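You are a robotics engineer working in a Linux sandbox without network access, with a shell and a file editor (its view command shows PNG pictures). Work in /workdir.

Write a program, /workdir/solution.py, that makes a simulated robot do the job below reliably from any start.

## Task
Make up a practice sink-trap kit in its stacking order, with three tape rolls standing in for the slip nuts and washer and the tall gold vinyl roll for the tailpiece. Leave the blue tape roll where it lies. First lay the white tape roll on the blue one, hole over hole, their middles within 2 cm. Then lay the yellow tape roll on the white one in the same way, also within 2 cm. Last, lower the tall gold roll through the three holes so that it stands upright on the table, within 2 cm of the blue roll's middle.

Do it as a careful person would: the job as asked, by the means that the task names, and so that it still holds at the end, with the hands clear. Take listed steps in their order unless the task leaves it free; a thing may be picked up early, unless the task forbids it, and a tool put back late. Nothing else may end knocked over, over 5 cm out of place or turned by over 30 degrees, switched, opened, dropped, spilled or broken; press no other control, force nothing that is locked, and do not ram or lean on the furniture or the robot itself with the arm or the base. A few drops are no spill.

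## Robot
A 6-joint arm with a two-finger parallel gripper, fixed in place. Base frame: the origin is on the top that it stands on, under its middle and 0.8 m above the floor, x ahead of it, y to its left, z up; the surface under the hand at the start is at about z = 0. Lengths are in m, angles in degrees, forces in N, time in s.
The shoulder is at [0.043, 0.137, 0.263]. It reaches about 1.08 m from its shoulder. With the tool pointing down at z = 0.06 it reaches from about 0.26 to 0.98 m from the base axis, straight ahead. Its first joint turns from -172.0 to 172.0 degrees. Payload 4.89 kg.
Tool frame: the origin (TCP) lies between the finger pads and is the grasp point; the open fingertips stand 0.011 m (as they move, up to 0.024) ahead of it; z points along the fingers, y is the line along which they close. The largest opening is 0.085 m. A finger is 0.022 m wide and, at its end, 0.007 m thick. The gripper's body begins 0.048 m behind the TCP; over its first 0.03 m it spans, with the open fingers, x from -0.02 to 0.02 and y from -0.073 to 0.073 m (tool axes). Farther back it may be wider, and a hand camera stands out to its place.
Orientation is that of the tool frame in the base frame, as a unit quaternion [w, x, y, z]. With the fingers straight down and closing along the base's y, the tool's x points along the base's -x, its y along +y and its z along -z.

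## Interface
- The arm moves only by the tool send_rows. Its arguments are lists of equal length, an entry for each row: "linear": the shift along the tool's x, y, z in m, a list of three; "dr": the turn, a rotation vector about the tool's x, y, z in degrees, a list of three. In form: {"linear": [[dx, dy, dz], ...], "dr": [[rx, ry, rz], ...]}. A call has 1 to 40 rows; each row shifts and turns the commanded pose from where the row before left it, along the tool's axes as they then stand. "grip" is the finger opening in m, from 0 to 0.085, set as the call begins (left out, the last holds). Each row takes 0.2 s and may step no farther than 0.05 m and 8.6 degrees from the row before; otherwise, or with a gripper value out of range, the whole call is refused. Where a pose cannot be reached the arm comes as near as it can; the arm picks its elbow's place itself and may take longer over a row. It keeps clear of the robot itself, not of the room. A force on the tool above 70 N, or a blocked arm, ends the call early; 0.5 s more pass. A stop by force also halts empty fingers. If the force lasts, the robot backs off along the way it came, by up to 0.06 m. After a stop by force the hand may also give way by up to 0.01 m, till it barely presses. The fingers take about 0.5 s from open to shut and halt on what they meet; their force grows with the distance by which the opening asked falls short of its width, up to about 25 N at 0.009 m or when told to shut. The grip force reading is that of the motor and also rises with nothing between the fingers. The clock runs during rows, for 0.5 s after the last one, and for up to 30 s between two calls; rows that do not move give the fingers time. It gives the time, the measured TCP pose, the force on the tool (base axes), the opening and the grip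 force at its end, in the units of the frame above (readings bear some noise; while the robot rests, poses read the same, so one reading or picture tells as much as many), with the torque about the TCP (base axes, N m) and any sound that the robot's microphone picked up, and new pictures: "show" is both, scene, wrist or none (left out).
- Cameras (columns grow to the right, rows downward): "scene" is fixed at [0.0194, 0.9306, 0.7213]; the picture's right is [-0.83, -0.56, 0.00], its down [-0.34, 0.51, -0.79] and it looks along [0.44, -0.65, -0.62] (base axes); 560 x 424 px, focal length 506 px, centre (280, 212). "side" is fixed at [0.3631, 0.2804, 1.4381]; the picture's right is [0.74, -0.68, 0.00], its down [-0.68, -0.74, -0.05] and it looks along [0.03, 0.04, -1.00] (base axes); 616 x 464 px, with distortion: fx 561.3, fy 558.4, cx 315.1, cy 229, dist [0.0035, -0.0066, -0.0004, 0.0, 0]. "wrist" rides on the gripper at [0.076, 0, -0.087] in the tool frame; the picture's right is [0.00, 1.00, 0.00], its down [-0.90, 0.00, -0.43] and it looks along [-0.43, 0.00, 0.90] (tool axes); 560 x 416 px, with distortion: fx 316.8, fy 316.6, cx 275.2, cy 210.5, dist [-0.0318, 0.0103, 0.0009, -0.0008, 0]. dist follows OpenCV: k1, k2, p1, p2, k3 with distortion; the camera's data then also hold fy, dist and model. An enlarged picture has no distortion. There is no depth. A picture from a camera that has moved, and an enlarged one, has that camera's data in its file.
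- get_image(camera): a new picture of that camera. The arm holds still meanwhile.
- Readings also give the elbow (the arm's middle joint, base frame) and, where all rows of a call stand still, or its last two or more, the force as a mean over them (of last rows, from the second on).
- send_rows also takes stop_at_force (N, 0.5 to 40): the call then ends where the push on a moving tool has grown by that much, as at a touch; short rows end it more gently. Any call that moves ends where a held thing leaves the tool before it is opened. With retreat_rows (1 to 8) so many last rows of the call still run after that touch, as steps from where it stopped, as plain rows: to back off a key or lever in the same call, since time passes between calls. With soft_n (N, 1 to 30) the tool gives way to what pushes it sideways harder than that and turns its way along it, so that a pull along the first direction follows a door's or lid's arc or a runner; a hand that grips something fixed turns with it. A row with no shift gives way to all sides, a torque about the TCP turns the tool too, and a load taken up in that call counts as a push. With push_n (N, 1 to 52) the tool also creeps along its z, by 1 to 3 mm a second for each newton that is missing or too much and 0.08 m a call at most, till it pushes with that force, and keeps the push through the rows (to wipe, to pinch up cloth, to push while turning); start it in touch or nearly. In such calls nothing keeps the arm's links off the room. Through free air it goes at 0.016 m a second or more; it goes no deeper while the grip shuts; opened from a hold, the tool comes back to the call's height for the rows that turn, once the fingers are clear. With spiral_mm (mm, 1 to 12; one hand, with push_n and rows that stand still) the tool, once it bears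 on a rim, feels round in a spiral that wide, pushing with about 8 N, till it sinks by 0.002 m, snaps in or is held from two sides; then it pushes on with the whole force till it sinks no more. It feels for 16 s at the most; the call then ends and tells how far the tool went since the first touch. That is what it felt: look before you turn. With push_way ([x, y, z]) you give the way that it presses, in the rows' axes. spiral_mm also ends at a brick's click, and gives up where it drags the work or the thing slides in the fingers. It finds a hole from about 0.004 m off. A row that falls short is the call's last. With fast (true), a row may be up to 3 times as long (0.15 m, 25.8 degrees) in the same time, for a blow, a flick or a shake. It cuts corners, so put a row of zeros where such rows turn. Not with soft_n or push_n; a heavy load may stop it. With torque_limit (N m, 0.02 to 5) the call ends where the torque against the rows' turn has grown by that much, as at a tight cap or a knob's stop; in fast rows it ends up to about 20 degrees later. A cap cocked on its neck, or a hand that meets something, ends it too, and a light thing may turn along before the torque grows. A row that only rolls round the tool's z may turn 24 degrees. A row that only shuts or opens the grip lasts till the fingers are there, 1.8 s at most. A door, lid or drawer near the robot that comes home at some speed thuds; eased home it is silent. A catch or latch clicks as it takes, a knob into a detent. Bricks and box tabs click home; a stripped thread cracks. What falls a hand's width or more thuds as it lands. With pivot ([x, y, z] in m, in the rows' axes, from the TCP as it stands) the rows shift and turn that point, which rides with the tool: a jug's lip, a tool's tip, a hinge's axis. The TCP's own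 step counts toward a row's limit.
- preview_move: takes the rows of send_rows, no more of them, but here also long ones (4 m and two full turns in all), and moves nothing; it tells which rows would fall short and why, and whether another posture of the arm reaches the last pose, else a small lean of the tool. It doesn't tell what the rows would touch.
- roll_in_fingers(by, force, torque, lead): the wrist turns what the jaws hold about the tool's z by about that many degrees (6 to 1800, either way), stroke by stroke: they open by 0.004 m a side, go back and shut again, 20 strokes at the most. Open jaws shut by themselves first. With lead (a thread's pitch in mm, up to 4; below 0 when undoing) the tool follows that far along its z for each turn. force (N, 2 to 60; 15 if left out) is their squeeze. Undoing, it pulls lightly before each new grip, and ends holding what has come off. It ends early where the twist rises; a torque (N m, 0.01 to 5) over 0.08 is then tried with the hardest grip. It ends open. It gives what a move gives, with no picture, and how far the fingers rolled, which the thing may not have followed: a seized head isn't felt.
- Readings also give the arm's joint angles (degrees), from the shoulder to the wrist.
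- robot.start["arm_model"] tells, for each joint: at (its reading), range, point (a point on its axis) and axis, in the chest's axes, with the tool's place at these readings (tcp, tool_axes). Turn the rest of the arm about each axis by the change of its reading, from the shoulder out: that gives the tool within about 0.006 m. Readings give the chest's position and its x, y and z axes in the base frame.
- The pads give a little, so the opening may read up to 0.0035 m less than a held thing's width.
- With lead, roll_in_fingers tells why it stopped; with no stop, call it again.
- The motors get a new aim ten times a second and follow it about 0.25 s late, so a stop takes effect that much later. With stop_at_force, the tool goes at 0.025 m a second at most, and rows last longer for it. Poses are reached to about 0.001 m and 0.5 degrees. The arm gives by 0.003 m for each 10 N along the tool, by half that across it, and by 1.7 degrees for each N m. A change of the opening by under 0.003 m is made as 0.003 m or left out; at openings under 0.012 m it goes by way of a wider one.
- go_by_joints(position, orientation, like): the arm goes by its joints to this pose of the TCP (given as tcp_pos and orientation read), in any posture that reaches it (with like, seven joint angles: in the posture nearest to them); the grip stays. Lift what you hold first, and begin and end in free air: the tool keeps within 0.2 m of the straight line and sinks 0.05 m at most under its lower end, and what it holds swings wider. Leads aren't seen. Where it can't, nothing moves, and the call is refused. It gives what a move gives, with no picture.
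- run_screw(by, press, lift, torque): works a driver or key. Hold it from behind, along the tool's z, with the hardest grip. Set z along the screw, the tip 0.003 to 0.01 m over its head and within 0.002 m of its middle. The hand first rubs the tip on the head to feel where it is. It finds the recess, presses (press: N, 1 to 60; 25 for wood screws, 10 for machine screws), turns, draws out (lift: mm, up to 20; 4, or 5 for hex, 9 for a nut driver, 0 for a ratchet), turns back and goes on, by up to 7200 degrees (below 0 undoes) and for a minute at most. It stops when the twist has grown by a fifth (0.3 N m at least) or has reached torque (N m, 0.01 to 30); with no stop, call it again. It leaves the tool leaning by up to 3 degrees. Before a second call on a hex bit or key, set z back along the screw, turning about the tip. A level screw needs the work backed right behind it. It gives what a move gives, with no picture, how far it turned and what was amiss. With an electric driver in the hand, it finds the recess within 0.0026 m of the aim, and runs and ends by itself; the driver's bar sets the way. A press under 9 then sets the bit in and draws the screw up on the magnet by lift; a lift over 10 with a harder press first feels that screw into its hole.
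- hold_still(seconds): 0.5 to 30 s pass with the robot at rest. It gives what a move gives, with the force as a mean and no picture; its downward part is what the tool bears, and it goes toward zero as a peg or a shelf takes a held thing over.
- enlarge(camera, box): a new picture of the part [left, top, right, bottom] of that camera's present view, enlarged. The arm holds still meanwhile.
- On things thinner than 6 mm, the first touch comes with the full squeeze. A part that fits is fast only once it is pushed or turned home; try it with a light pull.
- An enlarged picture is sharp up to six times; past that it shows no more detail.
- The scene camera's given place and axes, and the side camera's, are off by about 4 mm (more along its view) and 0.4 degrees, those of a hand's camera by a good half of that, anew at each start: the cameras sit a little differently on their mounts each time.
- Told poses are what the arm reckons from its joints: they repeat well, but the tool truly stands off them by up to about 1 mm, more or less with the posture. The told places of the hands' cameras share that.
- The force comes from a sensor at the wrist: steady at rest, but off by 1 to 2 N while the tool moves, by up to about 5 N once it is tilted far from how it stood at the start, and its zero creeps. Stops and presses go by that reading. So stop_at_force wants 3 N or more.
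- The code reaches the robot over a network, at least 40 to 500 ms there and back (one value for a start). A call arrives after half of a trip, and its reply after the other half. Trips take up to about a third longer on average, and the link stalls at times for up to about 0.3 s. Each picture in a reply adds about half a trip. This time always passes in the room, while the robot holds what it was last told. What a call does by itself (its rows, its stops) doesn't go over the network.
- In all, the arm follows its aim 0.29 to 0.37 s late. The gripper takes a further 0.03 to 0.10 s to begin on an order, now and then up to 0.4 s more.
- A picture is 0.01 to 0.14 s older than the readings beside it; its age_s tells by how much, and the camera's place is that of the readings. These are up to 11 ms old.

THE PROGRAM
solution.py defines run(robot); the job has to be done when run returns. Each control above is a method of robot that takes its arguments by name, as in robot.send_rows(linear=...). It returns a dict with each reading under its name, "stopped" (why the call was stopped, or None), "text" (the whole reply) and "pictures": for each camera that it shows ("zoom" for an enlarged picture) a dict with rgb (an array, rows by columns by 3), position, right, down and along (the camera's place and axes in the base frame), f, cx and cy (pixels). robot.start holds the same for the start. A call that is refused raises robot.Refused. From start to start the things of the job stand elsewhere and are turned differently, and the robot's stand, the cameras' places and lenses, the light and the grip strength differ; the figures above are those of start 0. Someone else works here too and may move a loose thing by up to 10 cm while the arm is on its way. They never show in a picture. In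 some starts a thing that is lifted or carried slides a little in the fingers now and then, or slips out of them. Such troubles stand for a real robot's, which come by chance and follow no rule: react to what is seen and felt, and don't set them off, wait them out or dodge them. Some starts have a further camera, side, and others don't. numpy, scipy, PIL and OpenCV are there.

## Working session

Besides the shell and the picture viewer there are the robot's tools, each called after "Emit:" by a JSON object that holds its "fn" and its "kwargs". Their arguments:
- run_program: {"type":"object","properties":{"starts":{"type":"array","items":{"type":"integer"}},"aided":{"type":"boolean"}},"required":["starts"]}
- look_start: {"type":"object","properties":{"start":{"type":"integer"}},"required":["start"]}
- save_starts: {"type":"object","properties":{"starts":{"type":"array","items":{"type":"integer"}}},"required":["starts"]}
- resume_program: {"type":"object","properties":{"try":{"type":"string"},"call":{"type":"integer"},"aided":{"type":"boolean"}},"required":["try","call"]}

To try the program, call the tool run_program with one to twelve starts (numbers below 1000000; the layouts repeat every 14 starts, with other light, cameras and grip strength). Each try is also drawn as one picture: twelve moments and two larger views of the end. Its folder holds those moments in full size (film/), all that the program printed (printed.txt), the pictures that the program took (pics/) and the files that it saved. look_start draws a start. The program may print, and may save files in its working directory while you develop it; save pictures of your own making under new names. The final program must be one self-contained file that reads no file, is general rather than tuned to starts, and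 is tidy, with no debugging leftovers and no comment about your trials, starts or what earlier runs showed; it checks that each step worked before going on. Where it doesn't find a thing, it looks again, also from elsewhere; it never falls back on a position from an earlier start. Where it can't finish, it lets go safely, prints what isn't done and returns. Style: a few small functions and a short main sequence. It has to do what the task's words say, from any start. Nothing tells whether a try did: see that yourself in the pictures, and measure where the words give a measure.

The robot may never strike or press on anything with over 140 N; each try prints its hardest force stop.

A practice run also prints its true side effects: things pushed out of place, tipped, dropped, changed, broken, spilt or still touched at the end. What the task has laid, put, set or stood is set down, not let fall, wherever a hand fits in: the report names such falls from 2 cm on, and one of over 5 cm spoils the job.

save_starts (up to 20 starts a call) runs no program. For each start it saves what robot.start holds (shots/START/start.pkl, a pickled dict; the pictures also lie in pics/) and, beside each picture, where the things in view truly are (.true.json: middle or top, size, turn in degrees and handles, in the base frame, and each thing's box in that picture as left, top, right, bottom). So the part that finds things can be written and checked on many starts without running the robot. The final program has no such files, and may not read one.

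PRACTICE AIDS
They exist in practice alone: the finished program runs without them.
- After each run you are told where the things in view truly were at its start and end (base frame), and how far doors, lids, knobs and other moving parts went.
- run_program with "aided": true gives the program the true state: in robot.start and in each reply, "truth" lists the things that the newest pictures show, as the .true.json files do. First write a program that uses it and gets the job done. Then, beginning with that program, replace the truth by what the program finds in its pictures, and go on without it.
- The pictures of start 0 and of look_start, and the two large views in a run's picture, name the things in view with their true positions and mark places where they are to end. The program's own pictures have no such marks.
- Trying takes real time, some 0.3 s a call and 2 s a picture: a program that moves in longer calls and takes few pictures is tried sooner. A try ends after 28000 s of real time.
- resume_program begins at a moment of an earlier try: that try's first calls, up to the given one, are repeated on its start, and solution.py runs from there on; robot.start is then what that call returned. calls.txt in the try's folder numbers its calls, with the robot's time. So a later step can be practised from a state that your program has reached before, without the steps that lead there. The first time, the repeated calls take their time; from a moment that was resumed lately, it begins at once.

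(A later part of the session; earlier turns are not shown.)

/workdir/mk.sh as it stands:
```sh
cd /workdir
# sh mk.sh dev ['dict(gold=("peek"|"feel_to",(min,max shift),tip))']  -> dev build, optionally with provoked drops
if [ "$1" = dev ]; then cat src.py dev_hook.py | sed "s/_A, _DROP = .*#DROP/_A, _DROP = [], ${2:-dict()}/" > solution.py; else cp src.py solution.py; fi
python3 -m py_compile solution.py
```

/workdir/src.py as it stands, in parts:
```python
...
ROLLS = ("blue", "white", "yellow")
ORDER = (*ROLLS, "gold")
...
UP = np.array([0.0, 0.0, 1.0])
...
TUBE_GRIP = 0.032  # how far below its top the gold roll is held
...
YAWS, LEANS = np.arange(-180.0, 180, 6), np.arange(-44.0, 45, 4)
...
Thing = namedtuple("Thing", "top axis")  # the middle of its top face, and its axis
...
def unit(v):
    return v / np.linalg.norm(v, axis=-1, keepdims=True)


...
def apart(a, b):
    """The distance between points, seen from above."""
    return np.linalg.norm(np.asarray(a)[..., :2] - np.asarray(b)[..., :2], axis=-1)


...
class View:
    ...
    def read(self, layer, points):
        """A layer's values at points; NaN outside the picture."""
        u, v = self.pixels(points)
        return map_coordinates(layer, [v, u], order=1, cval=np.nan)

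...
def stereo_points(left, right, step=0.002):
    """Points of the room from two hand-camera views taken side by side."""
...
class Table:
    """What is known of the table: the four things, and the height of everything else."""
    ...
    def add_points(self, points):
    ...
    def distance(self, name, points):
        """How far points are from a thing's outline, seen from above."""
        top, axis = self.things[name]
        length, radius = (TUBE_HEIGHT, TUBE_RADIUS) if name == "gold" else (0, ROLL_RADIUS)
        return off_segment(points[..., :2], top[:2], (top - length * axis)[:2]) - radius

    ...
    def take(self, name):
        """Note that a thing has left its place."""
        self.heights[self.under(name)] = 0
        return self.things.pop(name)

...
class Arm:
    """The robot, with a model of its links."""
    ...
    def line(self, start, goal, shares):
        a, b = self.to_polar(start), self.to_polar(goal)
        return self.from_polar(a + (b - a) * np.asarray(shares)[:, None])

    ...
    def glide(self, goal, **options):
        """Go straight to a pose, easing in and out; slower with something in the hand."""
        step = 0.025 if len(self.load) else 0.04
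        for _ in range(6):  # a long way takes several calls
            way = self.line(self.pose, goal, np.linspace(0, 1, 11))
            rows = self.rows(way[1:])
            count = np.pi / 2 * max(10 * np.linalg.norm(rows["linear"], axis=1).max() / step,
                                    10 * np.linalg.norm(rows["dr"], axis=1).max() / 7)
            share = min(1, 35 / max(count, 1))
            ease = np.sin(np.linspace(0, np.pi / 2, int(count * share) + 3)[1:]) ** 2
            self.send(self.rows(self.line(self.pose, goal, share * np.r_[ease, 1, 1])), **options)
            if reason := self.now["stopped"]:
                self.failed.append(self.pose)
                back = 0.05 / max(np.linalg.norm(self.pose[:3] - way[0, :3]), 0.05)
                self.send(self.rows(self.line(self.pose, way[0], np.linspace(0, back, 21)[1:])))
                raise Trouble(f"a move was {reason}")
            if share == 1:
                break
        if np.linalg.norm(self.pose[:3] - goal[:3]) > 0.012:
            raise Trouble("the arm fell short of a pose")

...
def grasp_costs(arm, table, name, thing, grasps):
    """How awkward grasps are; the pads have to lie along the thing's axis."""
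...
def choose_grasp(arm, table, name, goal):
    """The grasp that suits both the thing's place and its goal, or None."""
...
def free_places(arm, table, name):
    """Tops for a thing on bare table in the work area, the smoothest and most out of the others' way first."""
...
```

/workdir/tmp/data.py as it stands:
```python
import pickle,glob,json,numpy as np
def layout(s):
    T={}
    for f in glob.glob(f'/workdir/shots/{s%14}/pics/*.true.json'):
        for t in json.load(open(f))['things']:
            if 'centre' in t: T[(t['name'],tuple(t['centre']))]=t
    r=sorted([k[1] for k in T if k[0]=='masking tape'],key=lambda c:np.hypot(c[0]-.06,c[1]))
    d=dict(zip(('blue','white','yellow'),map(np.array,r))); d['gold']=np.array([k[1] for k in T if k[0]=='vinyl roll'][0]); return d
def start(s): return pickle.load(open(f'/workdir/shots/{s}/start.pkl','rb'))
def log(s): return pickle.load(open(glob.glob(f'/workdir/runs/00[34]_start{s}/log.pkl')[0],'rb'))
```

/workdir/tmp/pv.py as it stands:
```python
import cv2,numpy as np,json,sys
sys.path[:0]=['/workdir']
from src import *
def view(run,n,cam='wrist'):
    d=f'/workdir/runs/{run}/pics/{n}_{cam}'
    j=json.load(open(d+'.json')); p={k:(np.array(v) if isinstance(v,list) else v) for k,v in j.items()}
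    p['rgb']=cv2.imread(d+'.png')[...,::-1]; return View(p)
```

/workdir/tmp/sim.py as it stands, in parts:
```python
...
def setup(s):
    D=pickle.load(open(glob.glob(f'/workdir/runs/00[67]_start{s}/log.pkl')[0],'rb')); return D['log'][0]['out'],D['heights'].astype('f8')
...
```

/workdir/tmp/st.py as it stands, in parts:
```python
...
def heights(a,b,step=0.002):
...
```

```bash
cd /workdir && cat > tmp/t24.py <<'E'
# how often can a fallen gold roll be taken by its true top?
import os; os.environ['OMP_NUM_THREADS']=os.environ['OPENBLAS_NUM_THREADS']='1'
import pickle,sys,glob,time,numpy as np
sys.path[:0]=['/workdir','/workdir/tmp']
import src,data
from src import *
from sim import setup
def trial(a):
    s,seed=a; start,H=setup(s); lay=data.layout(s); rng=np.random.default_rng(seed*100+s)
    class Rb: pass
    rb=Rb(); rb.start=start
    arm=Arm(rb); T=Table(); T.heights=H.copy()
    for n in ORDER: T.things[n]=Thing(np.r_[lay[n][:2],.305 if n=='gold' else .025],UP)
    for n in ORDER: T.heights[T.distance(n,T.cells)<.035]=0
    T.homes=[t.top for t in T.things.values()]
    for k,m in enumerate(ROLLS): T.things[m]=Thing(np.r_[lay['blue'][:2],.025*(k+1)],UP); T.laid.add(m)
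    way=lay['blue']-lay['gold']; a0=np.arctan2(way[1],way[0])
    for _ in range(9999):
        a=a0+rng.normal()*0.9; u=np.array([np.cos(a),np.sin(a),0])
        f=lay['gold']+way*rng.uniform(0,.8)+np.r_[rng.normal(size=2)*.04,0]; f[2]=.0225; T.things['gold']=Thing(f+.305*u,u)
        h=T.heights[T.distance('gold',T.cells)<.005]
        if h.max()<.024 and T.distance('gold',T.things['blue'].top)>.06: break
    arm.foot=f; top=T.things['gold'].top
    goal=next(free_places(arm,T,'gold'),top)
    t0=time.time(); g=choose_grasp(arm,T,'gold',goal); right=apart(T.things['gold'].top,top)<.01
    th=T.things['gold']
    c=[float(grasp_costs(arm,T,'gold',x,g[None])[0]) for x in (th,Thing(goal,UP))] if g is not None else None
    return s,seed,g is not None,bool(right),None if g is None else g.round(2).tolist(),None if c is None else np.round(c).tolist(),round(float(apart(top,arm.base)),2),round(time.time()-t0,1)
if __name__=='__main__':
    from multiprocessing import Pool
    with Pool(os.cpu_count()) as p: R=p.map(trial,[(s,k) for k in range(1,6) for s in range(14)])
    for r in R:
        if not(r[2] and r[3]) or r[4][2]>0.04 and r[4][2]<.9: print(r)
    print(len(R),'graspable',sum(r[2] for r in R),'right end',sum(r[2] and r[3] for r in R))
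E
time python3 tmp/t24.py
```

```text
(1, 1, True, False, [36.0, -56.0, -1.0], [3.0, 3337.0], 0.76, 0.4)
(2, 5, True, False, [-6.0, 88.0, -1.0], [14.0, 3344.0], 0.24, 0.5)
(6, 5, True, False, [-24.0, -88.0, -1.0], [3.0, 20010.0], 0.55, 0.5)
70 graspable 70 right end 67
real	0m23.200s
user	0m43.762s
sys	0m0.762s
```

```bash
cd /workdir && cat > tmp/t25.py <<'E'
import sys; sys.path[:0]=['/workdir','/workdir/tmp']
from pv import *
import data
from sim import setup
np.set_printoptions(precision=3,suppress=True)
start,H=setup(227%14); lay=data.layout(227%14); print(lay)
class Rb: pass
rb=Rb(); rb.start=start; arm=Arm(rb); T=Table(); run='020_start227'
for a,b in (('009','012'),('016','019'),('023','026'),('030','032'),('036','038'),('042','044'),('047','050'),('128','130'),('133','136')):
    try: T.add_points(stereo_points(view(run,a),view(run,b)))
    except Exception as e: print(a,e)
for n in ORDER: T.things[n]=Thing(np.r_[lay[n][:2],.305 if n=='gold' else .025],UP)
T.homes=[t.top for t in T.things.values()]
for n in ORDER: T.take(n)
for k,m in enumerate(ROLLS): T.things[m]=Thing(np.r_[lay['blue'][:2],.025*(k+1)],UP); T.laid.add(m)
T.things['gold']=th=Thing(np.array([.059,.212,.0225]),unit(np.array([-.743,-.669,0])))
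arm.foot=np.array([.22,.45,.14])
goal=next(free_places(arm,T,'gold')); print(goal)
g=choose_grasp(arm,T,'gold',goal); print(g,T.things['gold'])
for d in (0,.06,.12,.18):
    t=Thing(th.top-d*th.axis,th.axis); T.things['gold']=t
    G=np.stack(np.meshgrid(YAWS,2*LEANS,[TUBE_GRIP],indexing='ij'),-1)
    T.things['gold']=th
    c=grasp_costs(arm,T,'gold',t,G); c2=grasp_costs(arm,T,'gold',Thing(goal-d*UP,UP),G).min(0)
    if d: c=c+1e4*(abs(G[...,1])<72)
    i=np.unravel_index((c+c2).argmin(),c.shape); print(d,G[i],c[i],c2[i[1:]])
E
python3 tmp/t25.py
```

```text
{'blue': array([0.138, 0.403, 0.013]), 'white': array([0.106, 0.622, 0.013]), 'yellow': array([0.141, 0.819, 0.013]), 'gold': array([0.307, 0.485, 0.153])}
[0.1   0.62  0.305]
[42. 48. -1.] Thing(top=array([0.286, 0.416, 0.022]), axis=array([ 0.743,  0.669, -0.   ]))
0 [162.     40.      0.032] 492.18971982268073 2.0408239747639283
0.06 [168.     40.      0.032] 10476.98926847496 2.0408239747639283
0.12 [ 42.    -88.      0.032] 123.05580321506974 9.933831207547492
0.18 [ 48.    -72.      0.032] 137.93980971037973 6.71028832000135
```

```bash
cd /workdir && python3 - <<'E'
s=open('src.py').read()
old=s[s.index('        """Go straight to a pose, easing in and out; slower'):s.index('            share = min(1, 35 / max(count, 1))')]
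new='''        """Go straight to a pose, easing in and out; slower with a load, and gently sideways with the tall roll."""
        step = 0.025 if len(self.load) else 0.04
        side_step = 0.01 if len(self.load) and self.held == "gold" else step
        for _ in range(10):  # a long way takes several calls
            way = self.line(self.pose, goal, np.linspace(0, 1, 11))
            rows = self.rows(way[1:])
            count = 10 * np.pi / 2 * max(np.linalg.norm(rows["linear"], axis=1).max() / step,
                                         apart(way[1:], way[:-1]).max() / side_step,
                                         np.linalg.norm(rows["dr"], axis=1).max() / 7)
'''
s=s.replace(old,new)
open('src.py','w').write(s)
E
diff src.py tmp/src_v8.py; sh mk.sh; md5sum solution.py; awk 'length>120' solution.py | wc -l; cp src.py tmp/src_v9.py
```

```text
417c417
<         """Go straight to a pose, easing in and out; slower with a load, and gently sideways with the tall roll."""
---
>         """Go straight to a pose, easing in and out; slower with something in the hand."""
419,420c419
<         side_step = 0.01 if len(self.load) and self.held == "gold" else step
<         for _ in range(10):  # a long way takes several calls
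---
>         for _ in range(6):  # a long way takes several calls
423,425c422,423
<             count = 10 * np.pi / 2 * max(np.linalg.norm(rows["linear"], axis=1).max() / step,
<                                          apart(way[1:], way[:-1]).max() / side_step,
<                                          np.linalg.norm(rows["dr"], axis=1).max() / 7)
---
>             count = np.pi / 2 * max(10 * np.linalg.norm(rows["linear"], axis=1).max() / step,
>                                     10 * np.linalg.norm(rows["dr"], axis=1).max() / 7)
700a3329821e4e30cc5e9f742d565b6d  solution.py
0
```

Emit:
{"fn": "run_program", "kwargs": {"starts": [227,228,229,230,231,232,233,234]}}

```text
start 227: the program ran to its end; ended at 186 s after 118 calls; force stops 0; side effects: none; picture: runs/021_start227/film.png
truly, at the start (base frame, m): masking tape middle [0.106, 0.622, 0.013], turned -54.0 degrees; masking tape middle [0.138, 0.403, 0.013], turned -90.0 degrees; masking tape middle [0.141, 0.819, 0.013], turned 173.0 degrees; vinyl roll middle [0.307, 0.485, 0.153], turned -140.0 degrees; craft table top [0.33, 0.65, 0.0], turned -90.0 degrees; blank tumbler middle [0.395, 0.225, 0.103], turned -90.0 degrees; tumbler cradle middle [0.245, 0.23, 0.021], turned -90.0 degrees; weeding pen middle [0.41, 0.485, 0.007], turned 21.0 degrees; weeding pen button middle [0.384, 0.547, 0.006], slid to -0.0 (shut 0.0, open 0.005); vinyl wad middle [0.311, 0.116, 0.01], turned -90.0 degrees; scrap dish middle [0.31, 0.105, 0.015], turned -90.0 degrees; cured tumbler middle [0.595, 0.22, 0.103], turned -90.0 degrees; sanding block middle [0.46, 0.135, 0.015], turned 0.0 degrees; vinyl wad middle [0.31, 0.09, 0.011], turned -90.0 degrees; vinyl sheet middle [0.543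, 0.484, 0.0], its own corners [[0.363, 0.496, 0.0], [0.497, 0.31, 0.0], [0.723, 0.473, 0.0], [0.589, 0.659, 0.0]], 100% lying open; vinyl squeegee middle [0.19, 0.099, 0.006], turned -82.0 degrees
truly, at the end (base frame, m): masking tape middle [0.134, 0.407, 0.038], turned -26.0 degrees; masking tape middle [0.138, 0.403, 0.013], turned -90.0 degrees; masking tape middle [0.135, 0.407, 0.063], turned 169.0 degrees; vinyl roll middle [0.136, 0.405, 0.153], turned -122.0 degrees; craft table top [0.33, 0.65, 0.0], turned -90.0 degrees
truly, parts that move: weeding pen button slides from 0 (shut) to 5 (open) mm: -0 at the start, -0 to -0 on the way, -0 at the end; alcohol spray trigger turns from 0 (shut) to 20 (open) degrees: -0 at the start, -0 to -0 on the way, -0 at the end
Done: the kit is made up.

start 228: the program ran to its end; ended at 244 s after 122 calls; force stops 0; side effects: none; picture: runs/021_start228/film.png
truly, at the start (base frame, m): masking tape middle [0.411, 0.436, 0.013], turned 118.0 degrees; masking tape middle [0.494, 0.087, 0.013], turned -135.0 degrees; masking tape middle [0.649, 0.629, 0.013], turned 40.0 degrees; vinyl roll middle [0.564, 0.236, 0.153], turned -136.0 degrees; craft table top [0.728, 0.262, 0.0], turned -135.0 degrees; blank tumbler middle [0.474, -0.085, 0.103], turned -135.0 degrees; cured tumbler middle [0.612, -0.23, 0.103], turned -135.0 degrees; tumbler cradle middle [0.371, 0.025, 0.021], turned -135.0 degrees; sanding block middle [0.456, -0.194, 0.015], turned -45.0 degrees; vinyl wad middle [0.337, -0.102, 0.01], turned -135.0 degrees; scrap dish middle [0.329, -0.11, 0.015], turned -135.0 degrees; vinyl wad middle [0.319, -0.12, 0.011], turned -135.0 degrees; mixing cup middle [0.414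, -0.265, 0.031], turned -135.0 degrees; mixing cup middle [0.463, -0.322, 0.031], turned -135.0 degrees; vinyl squeegee middle [0.24, -0.029, 0.006], turned -127.0 degrees; weeding pen middle [0.668, 0.089, 0.007], turned -24.0 degrees
truly, at the end (base frame, m): masking tape middle [0.492, 0.086, 0.038], turned -59.0 degrees; masking tape middle [0.494, 0.087, 0.013], turned -135.0 degrees; masking tape middle [0.492, 0.086, 0.063], turned 106.0 degrees; vinyl roll middle [0.492, 0.088, 0.153], turned -154.0 degrees; craft table top [0.728, 0.262, 0.0], turned -135.0 degrees; blank tumbler middle [0.474, -0.085, 0.103], turned -135.0 degrees
truly, parts that move: epoxy resin pump slides from 0 (shut) to 16 (open) mm: -0 at the start, -0 to -0 on the way, -0 at the end; alcohol spray trigger turns from 0 (shut) to 20 (open) degrees: -0 at the start, -0 to -0 on the way, -0 at the end; weeding pen button slides from 0 (shut) to 5 (open) mm: -0 at the start, -0 to -0 on the way, -0 at the end
Done: the kit is made up.

start 229: the program ran to its end; ended at 221 s after 116 calls; force stops 0; side effects: none; picture: runs/021_start229/film.png
truly, at the start (base frame, m): masking tape middle [0.119, 0.782, 0.013], turned -28.0 degrees; masking tape middle [0.15, 0.448, 0.013], turned -90.0 degrees; masking tape middle [0.329, 0.867, 0.013], turned 78.0 degrees; vinyl roll middle [0.281, 0.503, 0.153], turned -105.0 degrees; blank tumbler middle [0.395, 0.275, 0.103], turned -90.0 degrees; tumbler cradle middle [0.245, 0.28, 0.021], turned -90.0 degrees; vinyl wad middle [0.311, 0.166, 0.01], turned -90.0 degrees; scrap dish middle [0.31, 0.155, 0.015], turned -90.0 degrees; vinyl wad middle [0.31, 0.14, 0.011], turned -90.0 degrees; weeding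 pen middle [0.41, 0.535, 0.007], turned 21.0 degrees; vinyl squeegee middle [0.19, 0.149, 0.006], turned -82.0 degrees; sanding block middle [0.46, 0.185, 0.015], turned 0.0 degrees; weeding pen button middle [0.384, 0.597, 0.006], slid to -0.0 (shut 0.0, open 0.005); cured tumbler middle [0.595, 0.27, 0.103], turned -90.0 degrees; paint brush middle [0.245, 0.07, 0.005], turned -2.0 degrees; mixing cup middle [0.48, 0.105, 0.031], turned -90.0 degrees
truly, at the end (base frame, m): masking tape middle [0.151, 0.45, 0.038], turned -26.0 degrees; masking tape middle [0.15, 0.448, 0.013], turned -90.0 degrees; masking tape middle [0.149, 0.446, 0.063], turned -31.0 degrees; vinyl roll middle [0.147, 0.45, 0.153], turned -87.0 degrees; craft table top [0.33, 0.7, 0.0], turned -90.0 degrees
truly, parts that move: weeding pen button slides from 0 (shut) to 5 (open) mm: -0 at the start, -0 to -0 on the way, -0 at the end; alcohol spray trigger turns from 0 (shut) to 20 (open) degrees: -0 at the start, -0 to -0 on the way, -0 at the end; UV lamp key slides from 0 (shut) to 2 (open) mm: -0 at the start, -0 to -0 on the way, -0 at the end; UV lamp tray slides from 0 (shut) to 85 (open) mm: 0 at the start, 0 to 0 on the way, 0 at the end
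Done: the kit is made up.

start 230: the program ran to its end; ended at 220 s after 113 calls; force stops 0; side effects: none; picture: runs/021_start230/film.png
truly, at the start (base frame, m): masking tape middle [0.074, 0.652, 0.013], turned 5.0 degrees; masking tape middle [0.143, 0.431, 0.013], turned -90.0 degrees; masking tape middle [0.092, 0.911, 0.013], turned 176.0 degrees; vinyl roll middle [0.296, 0.473, 0.153], turned -9.0 degrees; craft table top [0.33, 0.7, 0.0], turned -90.0 degrees
truly, at the end (base frame, m): masking tape middle [0.144, 0.429, 0.038], turned -32.0 degrees; masking tape middle [0.143, 0.431, 0.013], turned -90.0 degrees; masking tape middle [0.144, 0.428, 0.063], turned 120.0 degrees; vinyl roll middle [0.15, 0.427, 0.153], turned -40.0 degrees; craft table top [0.33, 0.7, 0.0], turned -90.0 degrees
truly, parts that move: alcohol spray trigger turns from 0 (shut) to 20 (open) degrees: -0 at the start, -0 to -0 on the way, -0 at the end; epoxy resin pump slides from 0 (shut) to 16 (open) mm: -0 at the start, -0 to -0 on the way, -0 at the end; weeding pen button slides from 0 (shut) to 5 (open) mm: -0 at the start, -0 to -0 on the way, -0 at the end
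Done: the kit is made up.

start 231: the program ran to its end; ended at 198 s after 118 calls; force stops 0; side effects: none; picture: runs/021_start231/film.png
truly, at the start (base frame, m): masking tape middle [0.475, 0.535, 0.013], turned 123.0 degrees; masking tape middle [0.508, 0.224, 0.013], turned -135.0 degrees; masking tape middle [0.731, 0.563, 0.013], turned -104.0 degrees; vinyl roll middle [0.574, 0.317, 0.153], turned 172.0 degrees
truly, at the end (base frame, m): masking tape middle [0.504, 0.227, 0.038], turned 127.0 degrees; masking tape middle [0.508, 0.224, 0.013], turned -135.0 degrees; masking tape middle [0.502, 0.228, 0.063], turned -75.0 degrees; vinyl roll middle [0.5, 0.224, 0.153], turned 160.0 degrees; craft table top [0.728, 0.262, 0.0], turned -135.0 degrees
truly, parts that move: weeding pen button slides from 0 (shut) to 5 (open) mm: -0 at the start, -0 to -0 on the way, -0 at the end; heat gun switch turns from -12 (shut) to 12 (open) degrees: -12 at the start, -12 to -12 on the way, -12 at the end
Done: the kit is made up.

start 232: the program ran to its end; ended at 175 s after 110 calls; force stops 0; side effects: none; picture: runs/021_start232/film.png
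truly, at the start (base frame, m): masking tape middle [0.579, 0.057, 0.013], turned 121.0 degrees; masking tape middle [0.346, 0.03, 0.013], turned -180.0 degrees; masking tape middle [0.976, -0.075, 0.013], turned 120.0 degrees; vinyl roll middle [0.463, -0.135, 0.153], turned -74.0 degrees; craft table top [0.7, -0.33, 0.0], turned -180.0 degrees; vinyl overhang middle [0.751, -0.242, 0.036], its own corners [[0.752, -0.237, 0.0], [0.752, -0.237, 0.0], [0.749, -0.246, 0.0], [0.749, -0.246, 0.0]], 39% lying open
truly, at the end (base frame, m): masking tape middle [0.344, 0.029, 0.038], turned 102.0 degrees; masking tape middle [0.346, 0.03, 0.013], turned 180.0 degrees; masking tape middle [0.343, 0.031, 0.063], turned 8.0 degrees; vinyl roll middle [0.343, 0.027, 0.153], turned -46.0 degrees
truly, parts that move: weeding pen button slides from 0 (shut) to 5 (open) mm: -0 at the start, -0 to -0 on the way, -0 at the end
Done: the kit is made up.

start 233: the program ran to its end; ended at 244 s after 113 calls; force stops 0; side effects: none; picture: runs/021_start233/film.png
truly, at the start (base frame, m): masking tape middle [0.438, 0.474, 0.013], turned -179.0 degrees; masking tape middle [0.41, 0.232, 0.013], turned -135.0 degrees; masking tape middle [0.665, 0.642, 0.013], turned -17.0 degrees; vinyl roll middle [0.607, 0.206, 0.153], turned 122.0 degrees; craft table top [0.728, 0.262, 0.0], turned -135.0 degrees
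truly, at the end (base frame, m): masking tape middle [0.407, 0.232, 0.038], turned 171.0 degrees; masking tape middle [0.41, 0.232, 0.013], turned -135.0 degrees; masking tape middle [0.405, 0.232, 0.063], turned -26.0 degrees; vinyl roll middle [0.406, 0.233, 0.153], turned 133.0 degrees; craft table top [0.728, 0.262, 0.0], turned -135.0 degrees
truly, parts that move: alcohol spray trigger turns from 0 (shut) to 20 (open) degrees: -0 at the start, -0 to -0 on the way, -0 at the end; weeding pen button slides from 0 (shut) to 5 (open) mm: -0 at the start, -0 to -0 on the way, -0 at the end
Done: the kit is made up.

start 234: the program ran to its end; ended at 212 s after 116 calls; force stops 0; side effects: none; picture: runs/021_start234/film.png
truly, at the start (base frame, m): masking tape middle [0.471, 0.506, 0.013], turned 157.0 degrees; masking tape middle [0.384, 0.258, 0.013], turned -135.0 degrees; masking tape middle [0.754, 0.681, 0.013], turned 109.0 degrees; vinyl roll middle [0.528, 0.314, 0.153], turned -99.0 degrees
truly, at the end (base frame, m): masking tape middle [0.386, 0.259, 0.038], turned 178.0 degrees; masking tape middle [0.384, 0.258, 0.013], turned -135.0 degrees; masking tape middle [0.385, 0.255, 0.063], turned 102.0 degrees; vinyl roll middle [0.387, 0.257, 0.153], turned -93.0 degrees; craft table top [0.728, 0.262, 0.0], turned -135.0 degrees
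truly, parts that move: weeding pen button slides from 0 (shut) to 5 (open) mm: -0 at the start, -0 to -0 on the way, -0 at the end; heat gun switch turns from -12 (shut) to 12 (open) degrees: -12 at the start, -12 to -12 on the way, -12 at the end
Done: the kit is made up.
```

Emit:
{"fn": "run_program", "kwargs": {"starts": [235,236,237,238,239,240,241,242,243,244,245,246]}}

```text
start 235: the program ran to its end; ended at 229 s after 117 calls; force stops 0; side effects: none; picture: runs/022_start235/film.png
truly, at the start (base frame, m): masking tape middle [0.044, 0.656, 0.013], turned 52.0 degrees; masking tape middle [0.187, 0.509, 0.013], turned -90.0 degrees; masking tape middle [0.166, 0.881, 0.013], turned 125.0 degrees; vinyl roll middle [0.282, 0.4, 0.153], turned 13.0 degrees; craft table top [0.33, 0.7, 0.0], turned -90.0 degrees
truly, at the end (base frame, m): masking tape middle [0.188, 0.511, 0.038], turned 75.0 degrees; masking tape middle [0.187, 0.509, 0.013], turned -90.0 degrees; masking tape middle [0.187, 0.513, 0.063], turned 151.0 degrees; vinyl roll middle [0.188, 0.512, 0.153], turned 25.0 degrees; craft table top [0.33, 0.7, 0.0], turned -90.0 degrees
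truly, parts that move: alcohol spray trigger turns from 0 (shut) to 20 (open) degrees: -0 at the start, -0 to -0 on the way, -0 at the end; epoxy resin pump slides from 0 (shut) to 16 (open) mm: -0 at the start, -0 to -0 on the way, -0 at the end; weeding pen button slides from 0 (shut) to 5 (open) mm: -0 at the start, -0 to -0 on the way, -0 at the end
Done: the kit is made up.

start 236: the program ran to its end; ended at 315 s after 180 calls; force stops 0; side effects: none; picture: runs/022_start236/film.png
truly, at the start (base frame, m): masking tape middle [0.36, 0.47, 0.013], turned 7.0 degrees; masking tape middle [0.275, 0.241, 0.013], turned -135.0 degrees; masking tape middle [0.667, 0.596, 0.013], turned 55.0 degrees; vinyl roll middle [0.485, 0.219, 0.153], turned -17.0 degrees; craft table top [0.693, 0.297, 0.0], turned -135.0 degrees; blank tumbler middle [0.438, -0.049, 0.103], turned -135.0 degrees; cured tumbler middle [0.576, -0.194, 0.103], turned -135.0 degrees; weeding pen middle [0.632, 0.124, 0.007], turned -24.0 degrees; vinyl sheet middle [0.726, 0.03, 0.0], its own corners [[0.607, 0.165, 0.0], [0.57, -0.061, 0.0], [0.846, -0.106, 0.0], [0.882, 0.12, 0.0]], 100% lying open; weeding pen button middle [0.658, 0.186, 0.006], slid to -0.0 (shut 0.0, open 0.005); key ring blank middle [0.661, -0.154, 0.002], turned -105.0 degrees; alcohol spray trigger middle [0.619, -0.357, 0.18], turned to -0.0 degrees (shut 0.0, open 20.0); tumbler cradle middle [0.336, 0.06, 0.021], turned -135.0 degrees
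truly, at the end (base frame, m): masking tape middle [0.276, 0.237, 0.038], turned -59.0 degrees; masking tape middle [0.275, 0.241, 0.013], turned -135.0 degrees; masking tape middle [0.276, 0.238, 0.063], turned -47.0 degrees; vinyl roll middle [0.275, 0.239, 0.153], turned -46.0 degrees; craft table top [0.693, 0.297, 0.0], turned -135.0 degrees
truly, parts that move: weeding pen button slides from 0 (shut) to 5 (open) mm: -0 at the start, -0 to -0 on the way, -0 at the end; alcohol spray trigger turns from 0 (shut) to 20 (open) degrees: -0 at the start, -0 to -0 on the way, -0 at the end
Trouble: the gold roll slipped out of the fingers
Trouble: the gold roll slipped out of the fingers
Done: the kit is made up.

start 237: the program ran to its end; ended at 226 s after 114 calls; force stops 0; side effects: none; picture: runs/022_start237/film.png
truly, at the start (base frame, m): masking tape middle [0.098, 0.687, 0.013], turned 9.0 degrees; masking tape middle [0.124, 0.422, 0.013], turned -90.0 degrees; masking tape middle [0.152, 0.886, 0.013], turned 67.0 degrees; vinyl roll middle [0.264, 0.554, 0.153], turned -63.0 degrees; craft table top [0.33, 0.7, 0.0], turned -90.0 degrees; vinyl overhang middle [0.242, 0.751, 0.036], its own corners [[0.238, 0.752, 0.0], [0.238, 0.752, 0.0], [0.247, 0.749, 0.0], [0.247, 0.749, 0.0]], 39% lying open
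truly, at the end (base frame, m): masking tape middle [0.125, 0.424, 0.038], turned -33.0 degrees; masking tape middle [0.124, 0.422, 0.013], turned -90.0 degrees; masking tape middle [0.123, 0.422, 0.063], turned -29.0 degrees; vinyl roll middle [0.123, 0.421, 0.153], turned -47.0 degrees; craft table top [0.33, 0.7, 0.0], turned -90.0 degrees
truly, parts that move: alcohol spray trigger turns from 0 (shut) to 20 (open) degrees: -0 at the start, -0 to -0 on the way, -0 at the end; weeding pen button slides from 0 (shut) to 5 (open) mm: -0 at the start, -0 to -0 on the way, -0 at the end
Done: the kit is made up.

start 238: the program ran to its end; ended at 209 s after 108 calls; force stops 0; side effects: none; picture: runs/022_start238/film.png
truly, at the start (base frame, m): masking tape middle [0.395, 0.517, 0.013], turned 106.0 degrees; masking tape middle [0.564, 0.231, 0.013], turned -135.0 degrees; masking tape middle [0.685, 0.561, 0.013], turned 128.0 degrees; vinyl roll middle [0.347, 0.226, 0.153], turned 33.0 degrees; craft table top [0.693, 0.297, 0.0], turned -135.0 degrees; tumbler cradle middle [0.336, 0.06, 0.021], turned -135.0 degrees; blank tumbler middle [0.438, -0.049, 0.103], turned -135.0 degrees; vinyl overhang middle [0.667, 0.395, 0.036], its own corners [[0.664, 0.399, 0.0], [0.664, 0.399, 0.0], [0.668, 0.391, 0.0], [0.668, 0.391, 0.0]], 39% lying open; snowflake tumbler middle [0.708, 0.301, 0.037], turned -156.0 degrees; long vinyl strip middle [0.673, 0.316, 0.012], its own corners [[0.682, 0.267, 0.027], [0.661, 0.378, 0.002], [0.666, 0.379, 0.001], [0.683, 0.266, 0.021]], 100% lying open; weeding pen button middle [0.658, 0.186, 0.006], slid to -0.0 (shut 0.0, open 0.005)
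truly, at the end (base frame, m): masking tape middle [0.562, 0.231, 0.038], turned 60.0 degrees; masking tape middle [0.564, 0.231, 0.013], turned -135.0 degrees; masking tape middle [0.562, 0.228, 0.063], turned 141.0 degrees; vinyl roll middle [0.561, 0.227, 0.153], turned 45.0 degrees; craft table top [0.693, 0.297, 0.0], turned -135.0 degrees
truly, parts that move: weeding pen button slides from 0 (shut) to 5 (open) mm: -0 at the start, -0 to -0 on the way, -0 at the end; alcohol spray trigger turns from 0 (shut) to 20 (open) degrees: -0 at the start, -0 to -0 on the way, -0 at the end; UV lamp key slides from 0 (shut) to 2 (open) mm: -0 at the start, -0 to -0 on the way, -0 at the end
Done: the kit is made up.

start 239: the program ran to its end; ended at 190 s after 113 calls; force stops 0; side effects: none; picture: runs/022_start239/film.png
truly, at the start (base frame, m): masking tape middle [-0.016, 0.692, 0.013], turned -158.0 degrees; masking tape middle [0.154, 0.669, 0.013], turned -90.0 degrees; masking tape middle [0.026, 1.043, 0.013], turned 121.0 degrees; vinyl roll middle [0.265, 0.504, 0.153], turned -112.0 degrees; craft table top [0.33, 0.7, 0.0], turned -90.0 degrees; blank tumbler middle [0.395, 0.275, 0.103], turned -90.0 degrees; tumbler cradle middle [0.245, 0.28, 0.021], turned -90.0 degrees; vinyl wad middle [0.311, 0.166, 0.01], turned -90.0 degrees; scrap dish middle [0.31, 0.155, 0.015], turned -90.0 degrees; vinyl wad middle [0.31, 0.14, 0.011], turned -90.0 degrees; sanding block middle [0.46, 0.185, 0.015], turned 0.0 degrees; vinyl squeegee middle [0.19, 0.149, 0.006], turned -82.0 degrees; cured tumbler middle [0.595, 0.27, 0.103], turned -90.0 degrees; mixing cup middle [0.48, 0.105, 0.031], turned -90.0 degrees; weeding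 pen middle [0.41, 0.535, 0.007], turned 21.0 degrees; paint brush middle [0.245, 0.07, 0.005], turned -2.0 degrees
truly, at the end (base frame, m): masking tape middle [0.159, 0.669, 0.038], turned -154.0 degrees; masking tape middle [0.154, 0.669, 0.013], turned -90.0 degrees; masking tape middle [0.161, 0.669, 0.063], turned 0.0 degrees; vinyl roll middle [0.158, 0.668, 0.153], turned -100.0 degrees; vinyl overhang middle [0.242, 0.751, 0.036], its own corners [[0.238, 0.752, 0.0], [0.238, 0.752, 0.0], [0.247, 0.749, 0.0], [0.247, 0.749, 0.0]], 39% lying open
truly, parts that move: alcohol spray trigger turns from 0 (shut) to 20 (open) degrees: -0 at the start, -0 to -0 on the way, -0 at the end; weeding pen button slides from 0 (shut) to 5 (open) mm: -0 at the start, -0 to -0 on the way, -0 at the end; heat gun switch turns from -12 (shut) to 12 (open) degrees: -12 at the start, -12 to -12 on the way, -12 at the end
Done: the kit is made up.

start 240: the program ran to its end; ended at 181 s after 113 calls; force stops 0; side effects: none; picture: runs/022_start240/film.png
truly, at the start (base frame, m): masking tape middle [0.418, 0.499, 0.013], turned -159.0 degrees; masking tape middle [0.49, 0.267, 0.013], turned -135.0 degrees; masking tape middle [0.758, 0.682, 0.013], turned -91.0 degrees; vinyl roll middle [0.573, 0.122, 0.153], turned -119.0 degrees; craft table top [0.728, 0.262, 0.0], turned -135.0 degrees; snowflake tumbler middle [0.743, 0.266, 0.037], turned -156.0 degrees; long vinyl strip middle [0.709, 0.28, 0.012], its own corners [[0.717, 0.231, 0.027], [0.697, 0.343, 0.002], [0.702, 0.343, 0.001], [0.719, 0.231, 0.021]], 100% lying open; vinyl overhang middle [0.702, 0.36, 0.036], its own corners [[0.7, 0.364, 0.0], [0.7, 0.364, 0.0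], [0.704, 0.355, 0.0], [0.704, 0.355, 0.0]], 39% lying open; weeding pen button middle [0.693, 0.151, 0.006], slid to -0.0 (shut 0.0, open 0.005); weeding pen middle [0.668, 0.089, 0.007], turned -24.0 degrees; blank tumbler middle [0.474, -0.085, 0.103], turned -135.0 degrees; tumbler cradle middle [0.371, 0.025, 0.021], turned -135.0 degrees; vinyl sheet middle [0.762, -0.006, 0.0], its own corners [[0.642, 0.13, 0.0], [0.606, -0.096, 0.0], [0.881, -0.141, 0.0], [0.918, 0.085, 0.0]], 100% lying open
truly, at the end (base frame, m): masking tape middle [0.49, 0.267, 0.038], turned -172.0 degrees; masking tape middle [0.49, 0.267, 0.013], turned -135.0 degrees; masking tape middle [0.489, 0.266, 0.063], turned -115.0 degrees; vinyl roll middle [0.492, 0.266, 0.153], turned -96.0 degrees; craft table top [0.728, 0.262, 0.0], turned -135.0 degrees
truly, parts that move: weeding pen button slides from 0 (shut) to 5 (open) mm: -0 at the start, -0 to -0 on the way, -0 at the end; alcohol spray trigger turns from 0 (shut) to 20 (open) degrees: -0 at the start, -0 to -0 on the way, -0 at the end; epoxy resin pump slides from 0 (shut) to 16 (open) mm: -0 at the start, -0 to -0 on the way, -0 at the end; heat gun switch turns from -12 (shut) to 12 (open) degrees: -12 at the start, -12 to -12 on the way, -12 at the end
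Done: the kit is made up.

start 241: the program ran to its end; ended at 195 s after 118 calls; force stops 0; side effects: none; picture: runs/022_start241/film.png
truly, at the start (base frame, m): masking tape middle [0.106, 0.622, 0.013], turned -54.0 degrees; masking tape middle [0.138, 0.403, 0.013], turned -90.0 degrees; masking tape middle [0.141, 0.819, 0.013], turned 173.0 degrees; vinyl roll middle [0.307, 0.485, 0.153], turned -140.0 degrees; craft table top [0.33, 0.65, 0.0], turned -90.0 degrees; blank tumbler middle [0.395, 0.225, 0.103], turned -90.0 degrees; tumbler cradle middle [0.245, 0.23, 0.021], turned -90.0 degrees; weeding pen middle [0.41, 0.485, 0.007], turned 21.0 degrees; weeding pen button middle [0.384, 0.547, 0.006], slid to -0.0 (shut 0.0, open 0.005); vinyl wad middle [0.311, 0.116, 0.01], turned -90.0 degrees; scrap dish middle [0.31, 0.105, 0.015], turned -90.0 degrees; cured tumbler middle [0.595, 0.22, 0.103], turned -90.0 degrees; sanding block middle [0.46, 0.135, 0.015], turned 0.0 degrees; vinyl wad middle [0.31, 0.09, 0.011], turned -90.0 degrees; vinyl sheet middle [0.543, 0.484, 0.0], its own corners [[0.363, 0.496, 0.0], [0.497, 0.31, 0.0], [0.723, 0.473, 0.0], [0.589, 0.659, 0.0]], 100% lying open; vinyl squeegee middle [0.19, 0.099, 0.006], turned -82.0 degrees
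truly, at the end (base frame, m): masking tape middle [0.132, 0.406, 0.038], turned -47.0 degrees; masking tape middle [0.138, 0.403, 0.013], turned -90.0 degrees; masking tape middle [0.129, 0.407, 0.063], turned 168.0 degrees; vinyl roll middle [0.13, 0.405, 0.153], turned -176.0 degrees; craft table top [0.33, 0.65, 0.0], turned -90.0 degrees
truly, parts that move: weeding pen button slides from 0 (shut) to 5 (open) mm: -0 at the start, -0 to -0 on the way, -0 at the end; alcohol spray trigger turns from 0 (shut) to 20 (open) degrees: -0 at the start, -0 to -0 on the way, -0 at the end
Done: the kit is made up.

start 242: the program ran to its end; ended at 199 s after 117 calls; force stops 0; side effects: none; picture: runs/022_start242/film.png
truly, at the start (base frame, m): masking tape middle [0.411, 0.436, 0.013], turned 118.0 degrees; masking tape middle [0.494, 0.087, 0.013], turned -135.0 degrees; masking tape middle [0.649, 0.629, 0.013], turned 40.0 degrees; vinyl roll middle [0.564, 0.236, 0.153], turned -136.0 degrees; craft table top [0.728, 0.262, 0.0], turned -135.0 degrees; blank tumbler middle [0.474, -0.085, 0.103], turned -135.0 degrees; tumbler cradle middle [0.371, 0.025, 0.021], turned -135.0 degrees; cured tumbler middle [0.612, -0.23, 0.103], turned -135.0 degrees; sanding block middle [0.456, -0.194, 0.015], turned -45.0 degrees; vinyl wad middle [0.337, -0.102, 0.01], turned -135.0 degrees; scrap dish middle [0.329, -0.11, 0.015], turned -135.0 degrees; vinyl wad middle [0.319, -0.12, 0.011], turned -135.0 degrees; weeding pen middle [0.668, 0.089, 0.007], turned -24.0 degrees; mixing cup middle [0.414, -0.265, 0.031], turned -135.0 degrees
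truly, at the end (base frame, m): masking tape middle [0.496, 0.086, 0.038], turned 111.0 degrees; masking tape middle [0.494, 0.087, 0.013], turned -135.0 degrees; masking tape middle [0.496, 0.087, 0.063], turned 72.0 degrees; vinyl roll middle [0.493, 0.087, 0.153], turned -154.0 degrees; craft table top [0.728, 0.262, 0.0], turned -135.0 degrees; blank tumbler middle [0.474, -0.085, 0.103], turned -135.0 degrees
truly, parts that move: alcohol spray trigger turns from 0 (shut) to 20 (open) degrees: -0 at the start, -0 to -0 on the way, -0 at the end; epoxy resin pump slides from 0 (shut) to 16 (open) mm: -0 at the start, -0 to -0 on the way, -0 at the end; weeding pen button slides from 0 (shut) to 5 (open) mm: -0 at the start, -0 to -0 on the way, -0 at the end
Done: the kit is made up.

start 243: the program ran to its end; ended at 236 s after 113 calls; force stops 0; side effects: none; picture: runs/022_start243/film.png
truly, at the start (base frame, m): masking tape middle [0.119, 0.782, 0.013], turned -28.0 degrees; masking tape middle [0.15, 0.448, 0.013], turned -90.0 degrees; masking tape middle [0.329, 0.867, 0.013], turned 78.0 degrees; vinyl roll middle [0.281, 0.503, 0.153], turned -105.0 degrees; blank tumbler middle [0.395, 0.275, 0.103], turned -90.0 degrees; cured tumbler middle [0.595, 0.27, 0.103], turned -90.0 degrees; sanding block middle [0.46, 0.185, 0.015], turned 0.0 degrees; mixing cup middle [0.48, 0.105, 0.031], turned -90.0 degrees; alcohol spray trigger middle [0.74, 0.186, 0.18], turned to -0.0 degrees (shut 0.0, open 20.0); vinyl wad middle [0.311, 0.166, 0.01], turned -90.0 degrees; scrap dish middle [0.31, 0.155, 0.015], turned -90.0 degrees; mixing cup middle [0.555, 0.1, 0.031], turned -90.0 degrees; vinyl wad middle [0.31,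 0.14, 0.011], turned -90.0 degrees; tumbler cradle middle [0.245, 0.28, 0.021], turned -90.0 degrees; stir stick middle [0.61, 0.195, 0.003], turned -2.0 degrees; stir stick middle [0.61, 0.195, 0.001], turned 1.0 degrees
truly, at the end (base frame, m): masking tape middle [0.147, 0.449, 0.038], turned -23.0 degrees; masking tape middle [0.15, 0.448, 0.013], turned -90.0 degrees; masking tape middle [0.146, 0.449, 0.063], turned -35.0 degrees; vinyl roll middle [0.149, 0.451, 0.153], turned -91.0 degrees; craft table top [0.33, 0.7, 0.0], turned -90.0 degrees
truly, parts that move: alcohol spray trigger turns from 0 (shut) to 20 (open) degrees: -0 at the start, -0 to -0 on the way, -0 at the end; UV lamp key slides from 0 (shut) to 2 (open) mm: -0 at the start, -0 to -0 on the way, -0 at the end; UV lamp tray slides from 0 (shut) to 85 (open) mm: 0 at the start, 0 to 0 on the way, 0 at the end; weeding pen button slides from 0 (shut) to 5 (open) mm: -0 at the start, -0 to -0 on the way, -0 at the end
Done: the kit is made up.

start 244: the program ran to its end; ended at 201 s after 115 calls; force stops 0; side effects: none; picture: runs/022_start244/film.png
truly, at the start (base frame, m): masking tape middle [0.074, 0.652, 0.013], turned 5.0 degrees; masking tape middle [0.143, 0.431, 0.013], turned -90.0 degrees; masking tape middle [0.092, 0.911, 0.013], turned 176.0 degrees; vinyl roll middle [0.296, 0.473, 0.153], turned -9.0 degrees
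truly, at the end (base frame, m): masking tape middle [0.141, 0.433, 0.038], turned -2.0 degrees; masking tape middle [0.143, 0.431, 0.013], turned -90.0 degrees; masking tape middle [0.141, 0.432, 0.063], turned 138.0 degrees; vinyl roll middle [0.144, 0.433, 0.153], turned 10.0 degrees; craft table top [0.33, 0.7, 0.0], turned -90.0 degrees
truly, parts that move: alcohol spray trigger turns from 0 (shut) to 20 (open) degrees: -0 at the start, -0 to -0 on the way, -0 at the end; epoxy resin pump slides from 0 (shut) to 16 (open) mm: -0 at the start, -0 to -0 on the way, -0 at the end; weeding pen button slides from 0 (shut) to 5 (open) mm: -0 at the start, -0 to -0 on the way, -0 at the end
Done: the kit is made up.

start 245: the program ran to its end; ended at 199 s after 118 calls; force stops 0; side effects: none; picture: runs/022_start245/film.png
truly, at the start (base frame, m): masking tape middle [0.475, 0.535, 0.013], turned 123.0 degrees; masking tape middle [0.508, 0.224, 0.013], turned -135.0 degrees; masking tape middle [0.731, 0.563, 0.013], turned -104.0 degrees; vinyl roll middle [0.574, 0.317, 0.153], turned 172.0 degrees
truly, at the end (base frame, m): masking tape middle [0.505, 0.229, 0.038], turned 167.0 degrees; masking tape middle [0.508, 0.224, 0.013], turned -135.0 degrees; masking tape middle [0.501, 0.234, 0.063], turned -95.0 degrees; vinyl roll middle [0.504, 0.23, 0.153], turned 166.0 degrees; craft table top [0.728, 0.262, 0.0], turned -135.0 degrees
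truly, parts that move: weeding pen button slides from 0 (shut) to 5 (open) mm: -0 at the start, -0 to -0 on the way, -0 at the end; UV lamp key slides from 0 (shut) to 2 (open) mm: -0 at the start, -0 to -0 on the way, -0 at the end
Done: the kit is made up.

start 246: the program ran to its end; ended at 241 s after 148 calls; force stops 0; side effects: none; picture: runs/022_start246/film.png
truly, at the start (base frame, m): masking tape middle [0.579, 0.057, 0.013], turned 121.0 degrees; masking tape middle [0.346, 0.03, 0.013], turned -180.0 degrees; masking tape middle [0.976, -0.075, 0.013], turned 120.0 degrees; vinyl roll middle [0.463, -0.135, 0.153], turned -74.0 degrees; craft table top [0.7, -0.33, 0.0], turned -180.0 degrees; blank tumbler middle [0.275, -0.395, 0.103], turned -180.0 degrees; cured tumbler middle [0.27, -0.595, 0.103], turned -180.0 degrees; weeding pen middle [0.535, -0.409, 0.007], turned -69.0 degrees; tumbler cradle middle [0.28, -0.245, 0.021], turned -180.0 degrees; vinyl sheet middle [0.535, -0.543, 0.0], its own corners [[0.546, -0.363, 0.0], [0.36, -0.496, 0.0], [0.523, -0.723, 0.0], [0.709, -0.589, 0.0]], 100% lying open; sanding block middle [0.185, -0.46, 0.015], turned -90.0 degrees; key ring blank middle [0.358, -0.626, 0.002], turned -150.0 degrees; scrap dish middle [0.155, -0.31, 0.015], turned -180.0 degrees; key ring blank middle [0.405, -0.682, 0.002], turned -180.0 degrees; mixing cup middle [0.105, -0.48, 0.031], turned -180.0 degrees; alcohol spray trigger middle [0.186, -0.74, 0.18], turned to -0.0 degrees (shut 0.0, open 20.0)
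truly, at the end (base frame, m): masking tape middle [0.345, 0.031, 0.038], turned 77.0 degrees; masking tape middle [0.346, 0.03, 0.013], turned 180.0 degrees; masking tape middle [0.346, 0.031, 0.063], turned 47.0 degrees; vinyl roll middle [0.345, 0.029, 0.153], turned -43.0 degrees
truly, parts that move: alcohol spray trigger turns from 0 (shut) to 20 (open) degrees: -0 at the start, -0 to -0 on the way, -0 at the end; weeding pen button slides from 0 (shut) to 5 (open) mm: -0 at the start, -0 to -0 on the way, -0 at the end
Trouble: the yellow roll slipped out of the fingers
Done: the kit is made up.
```

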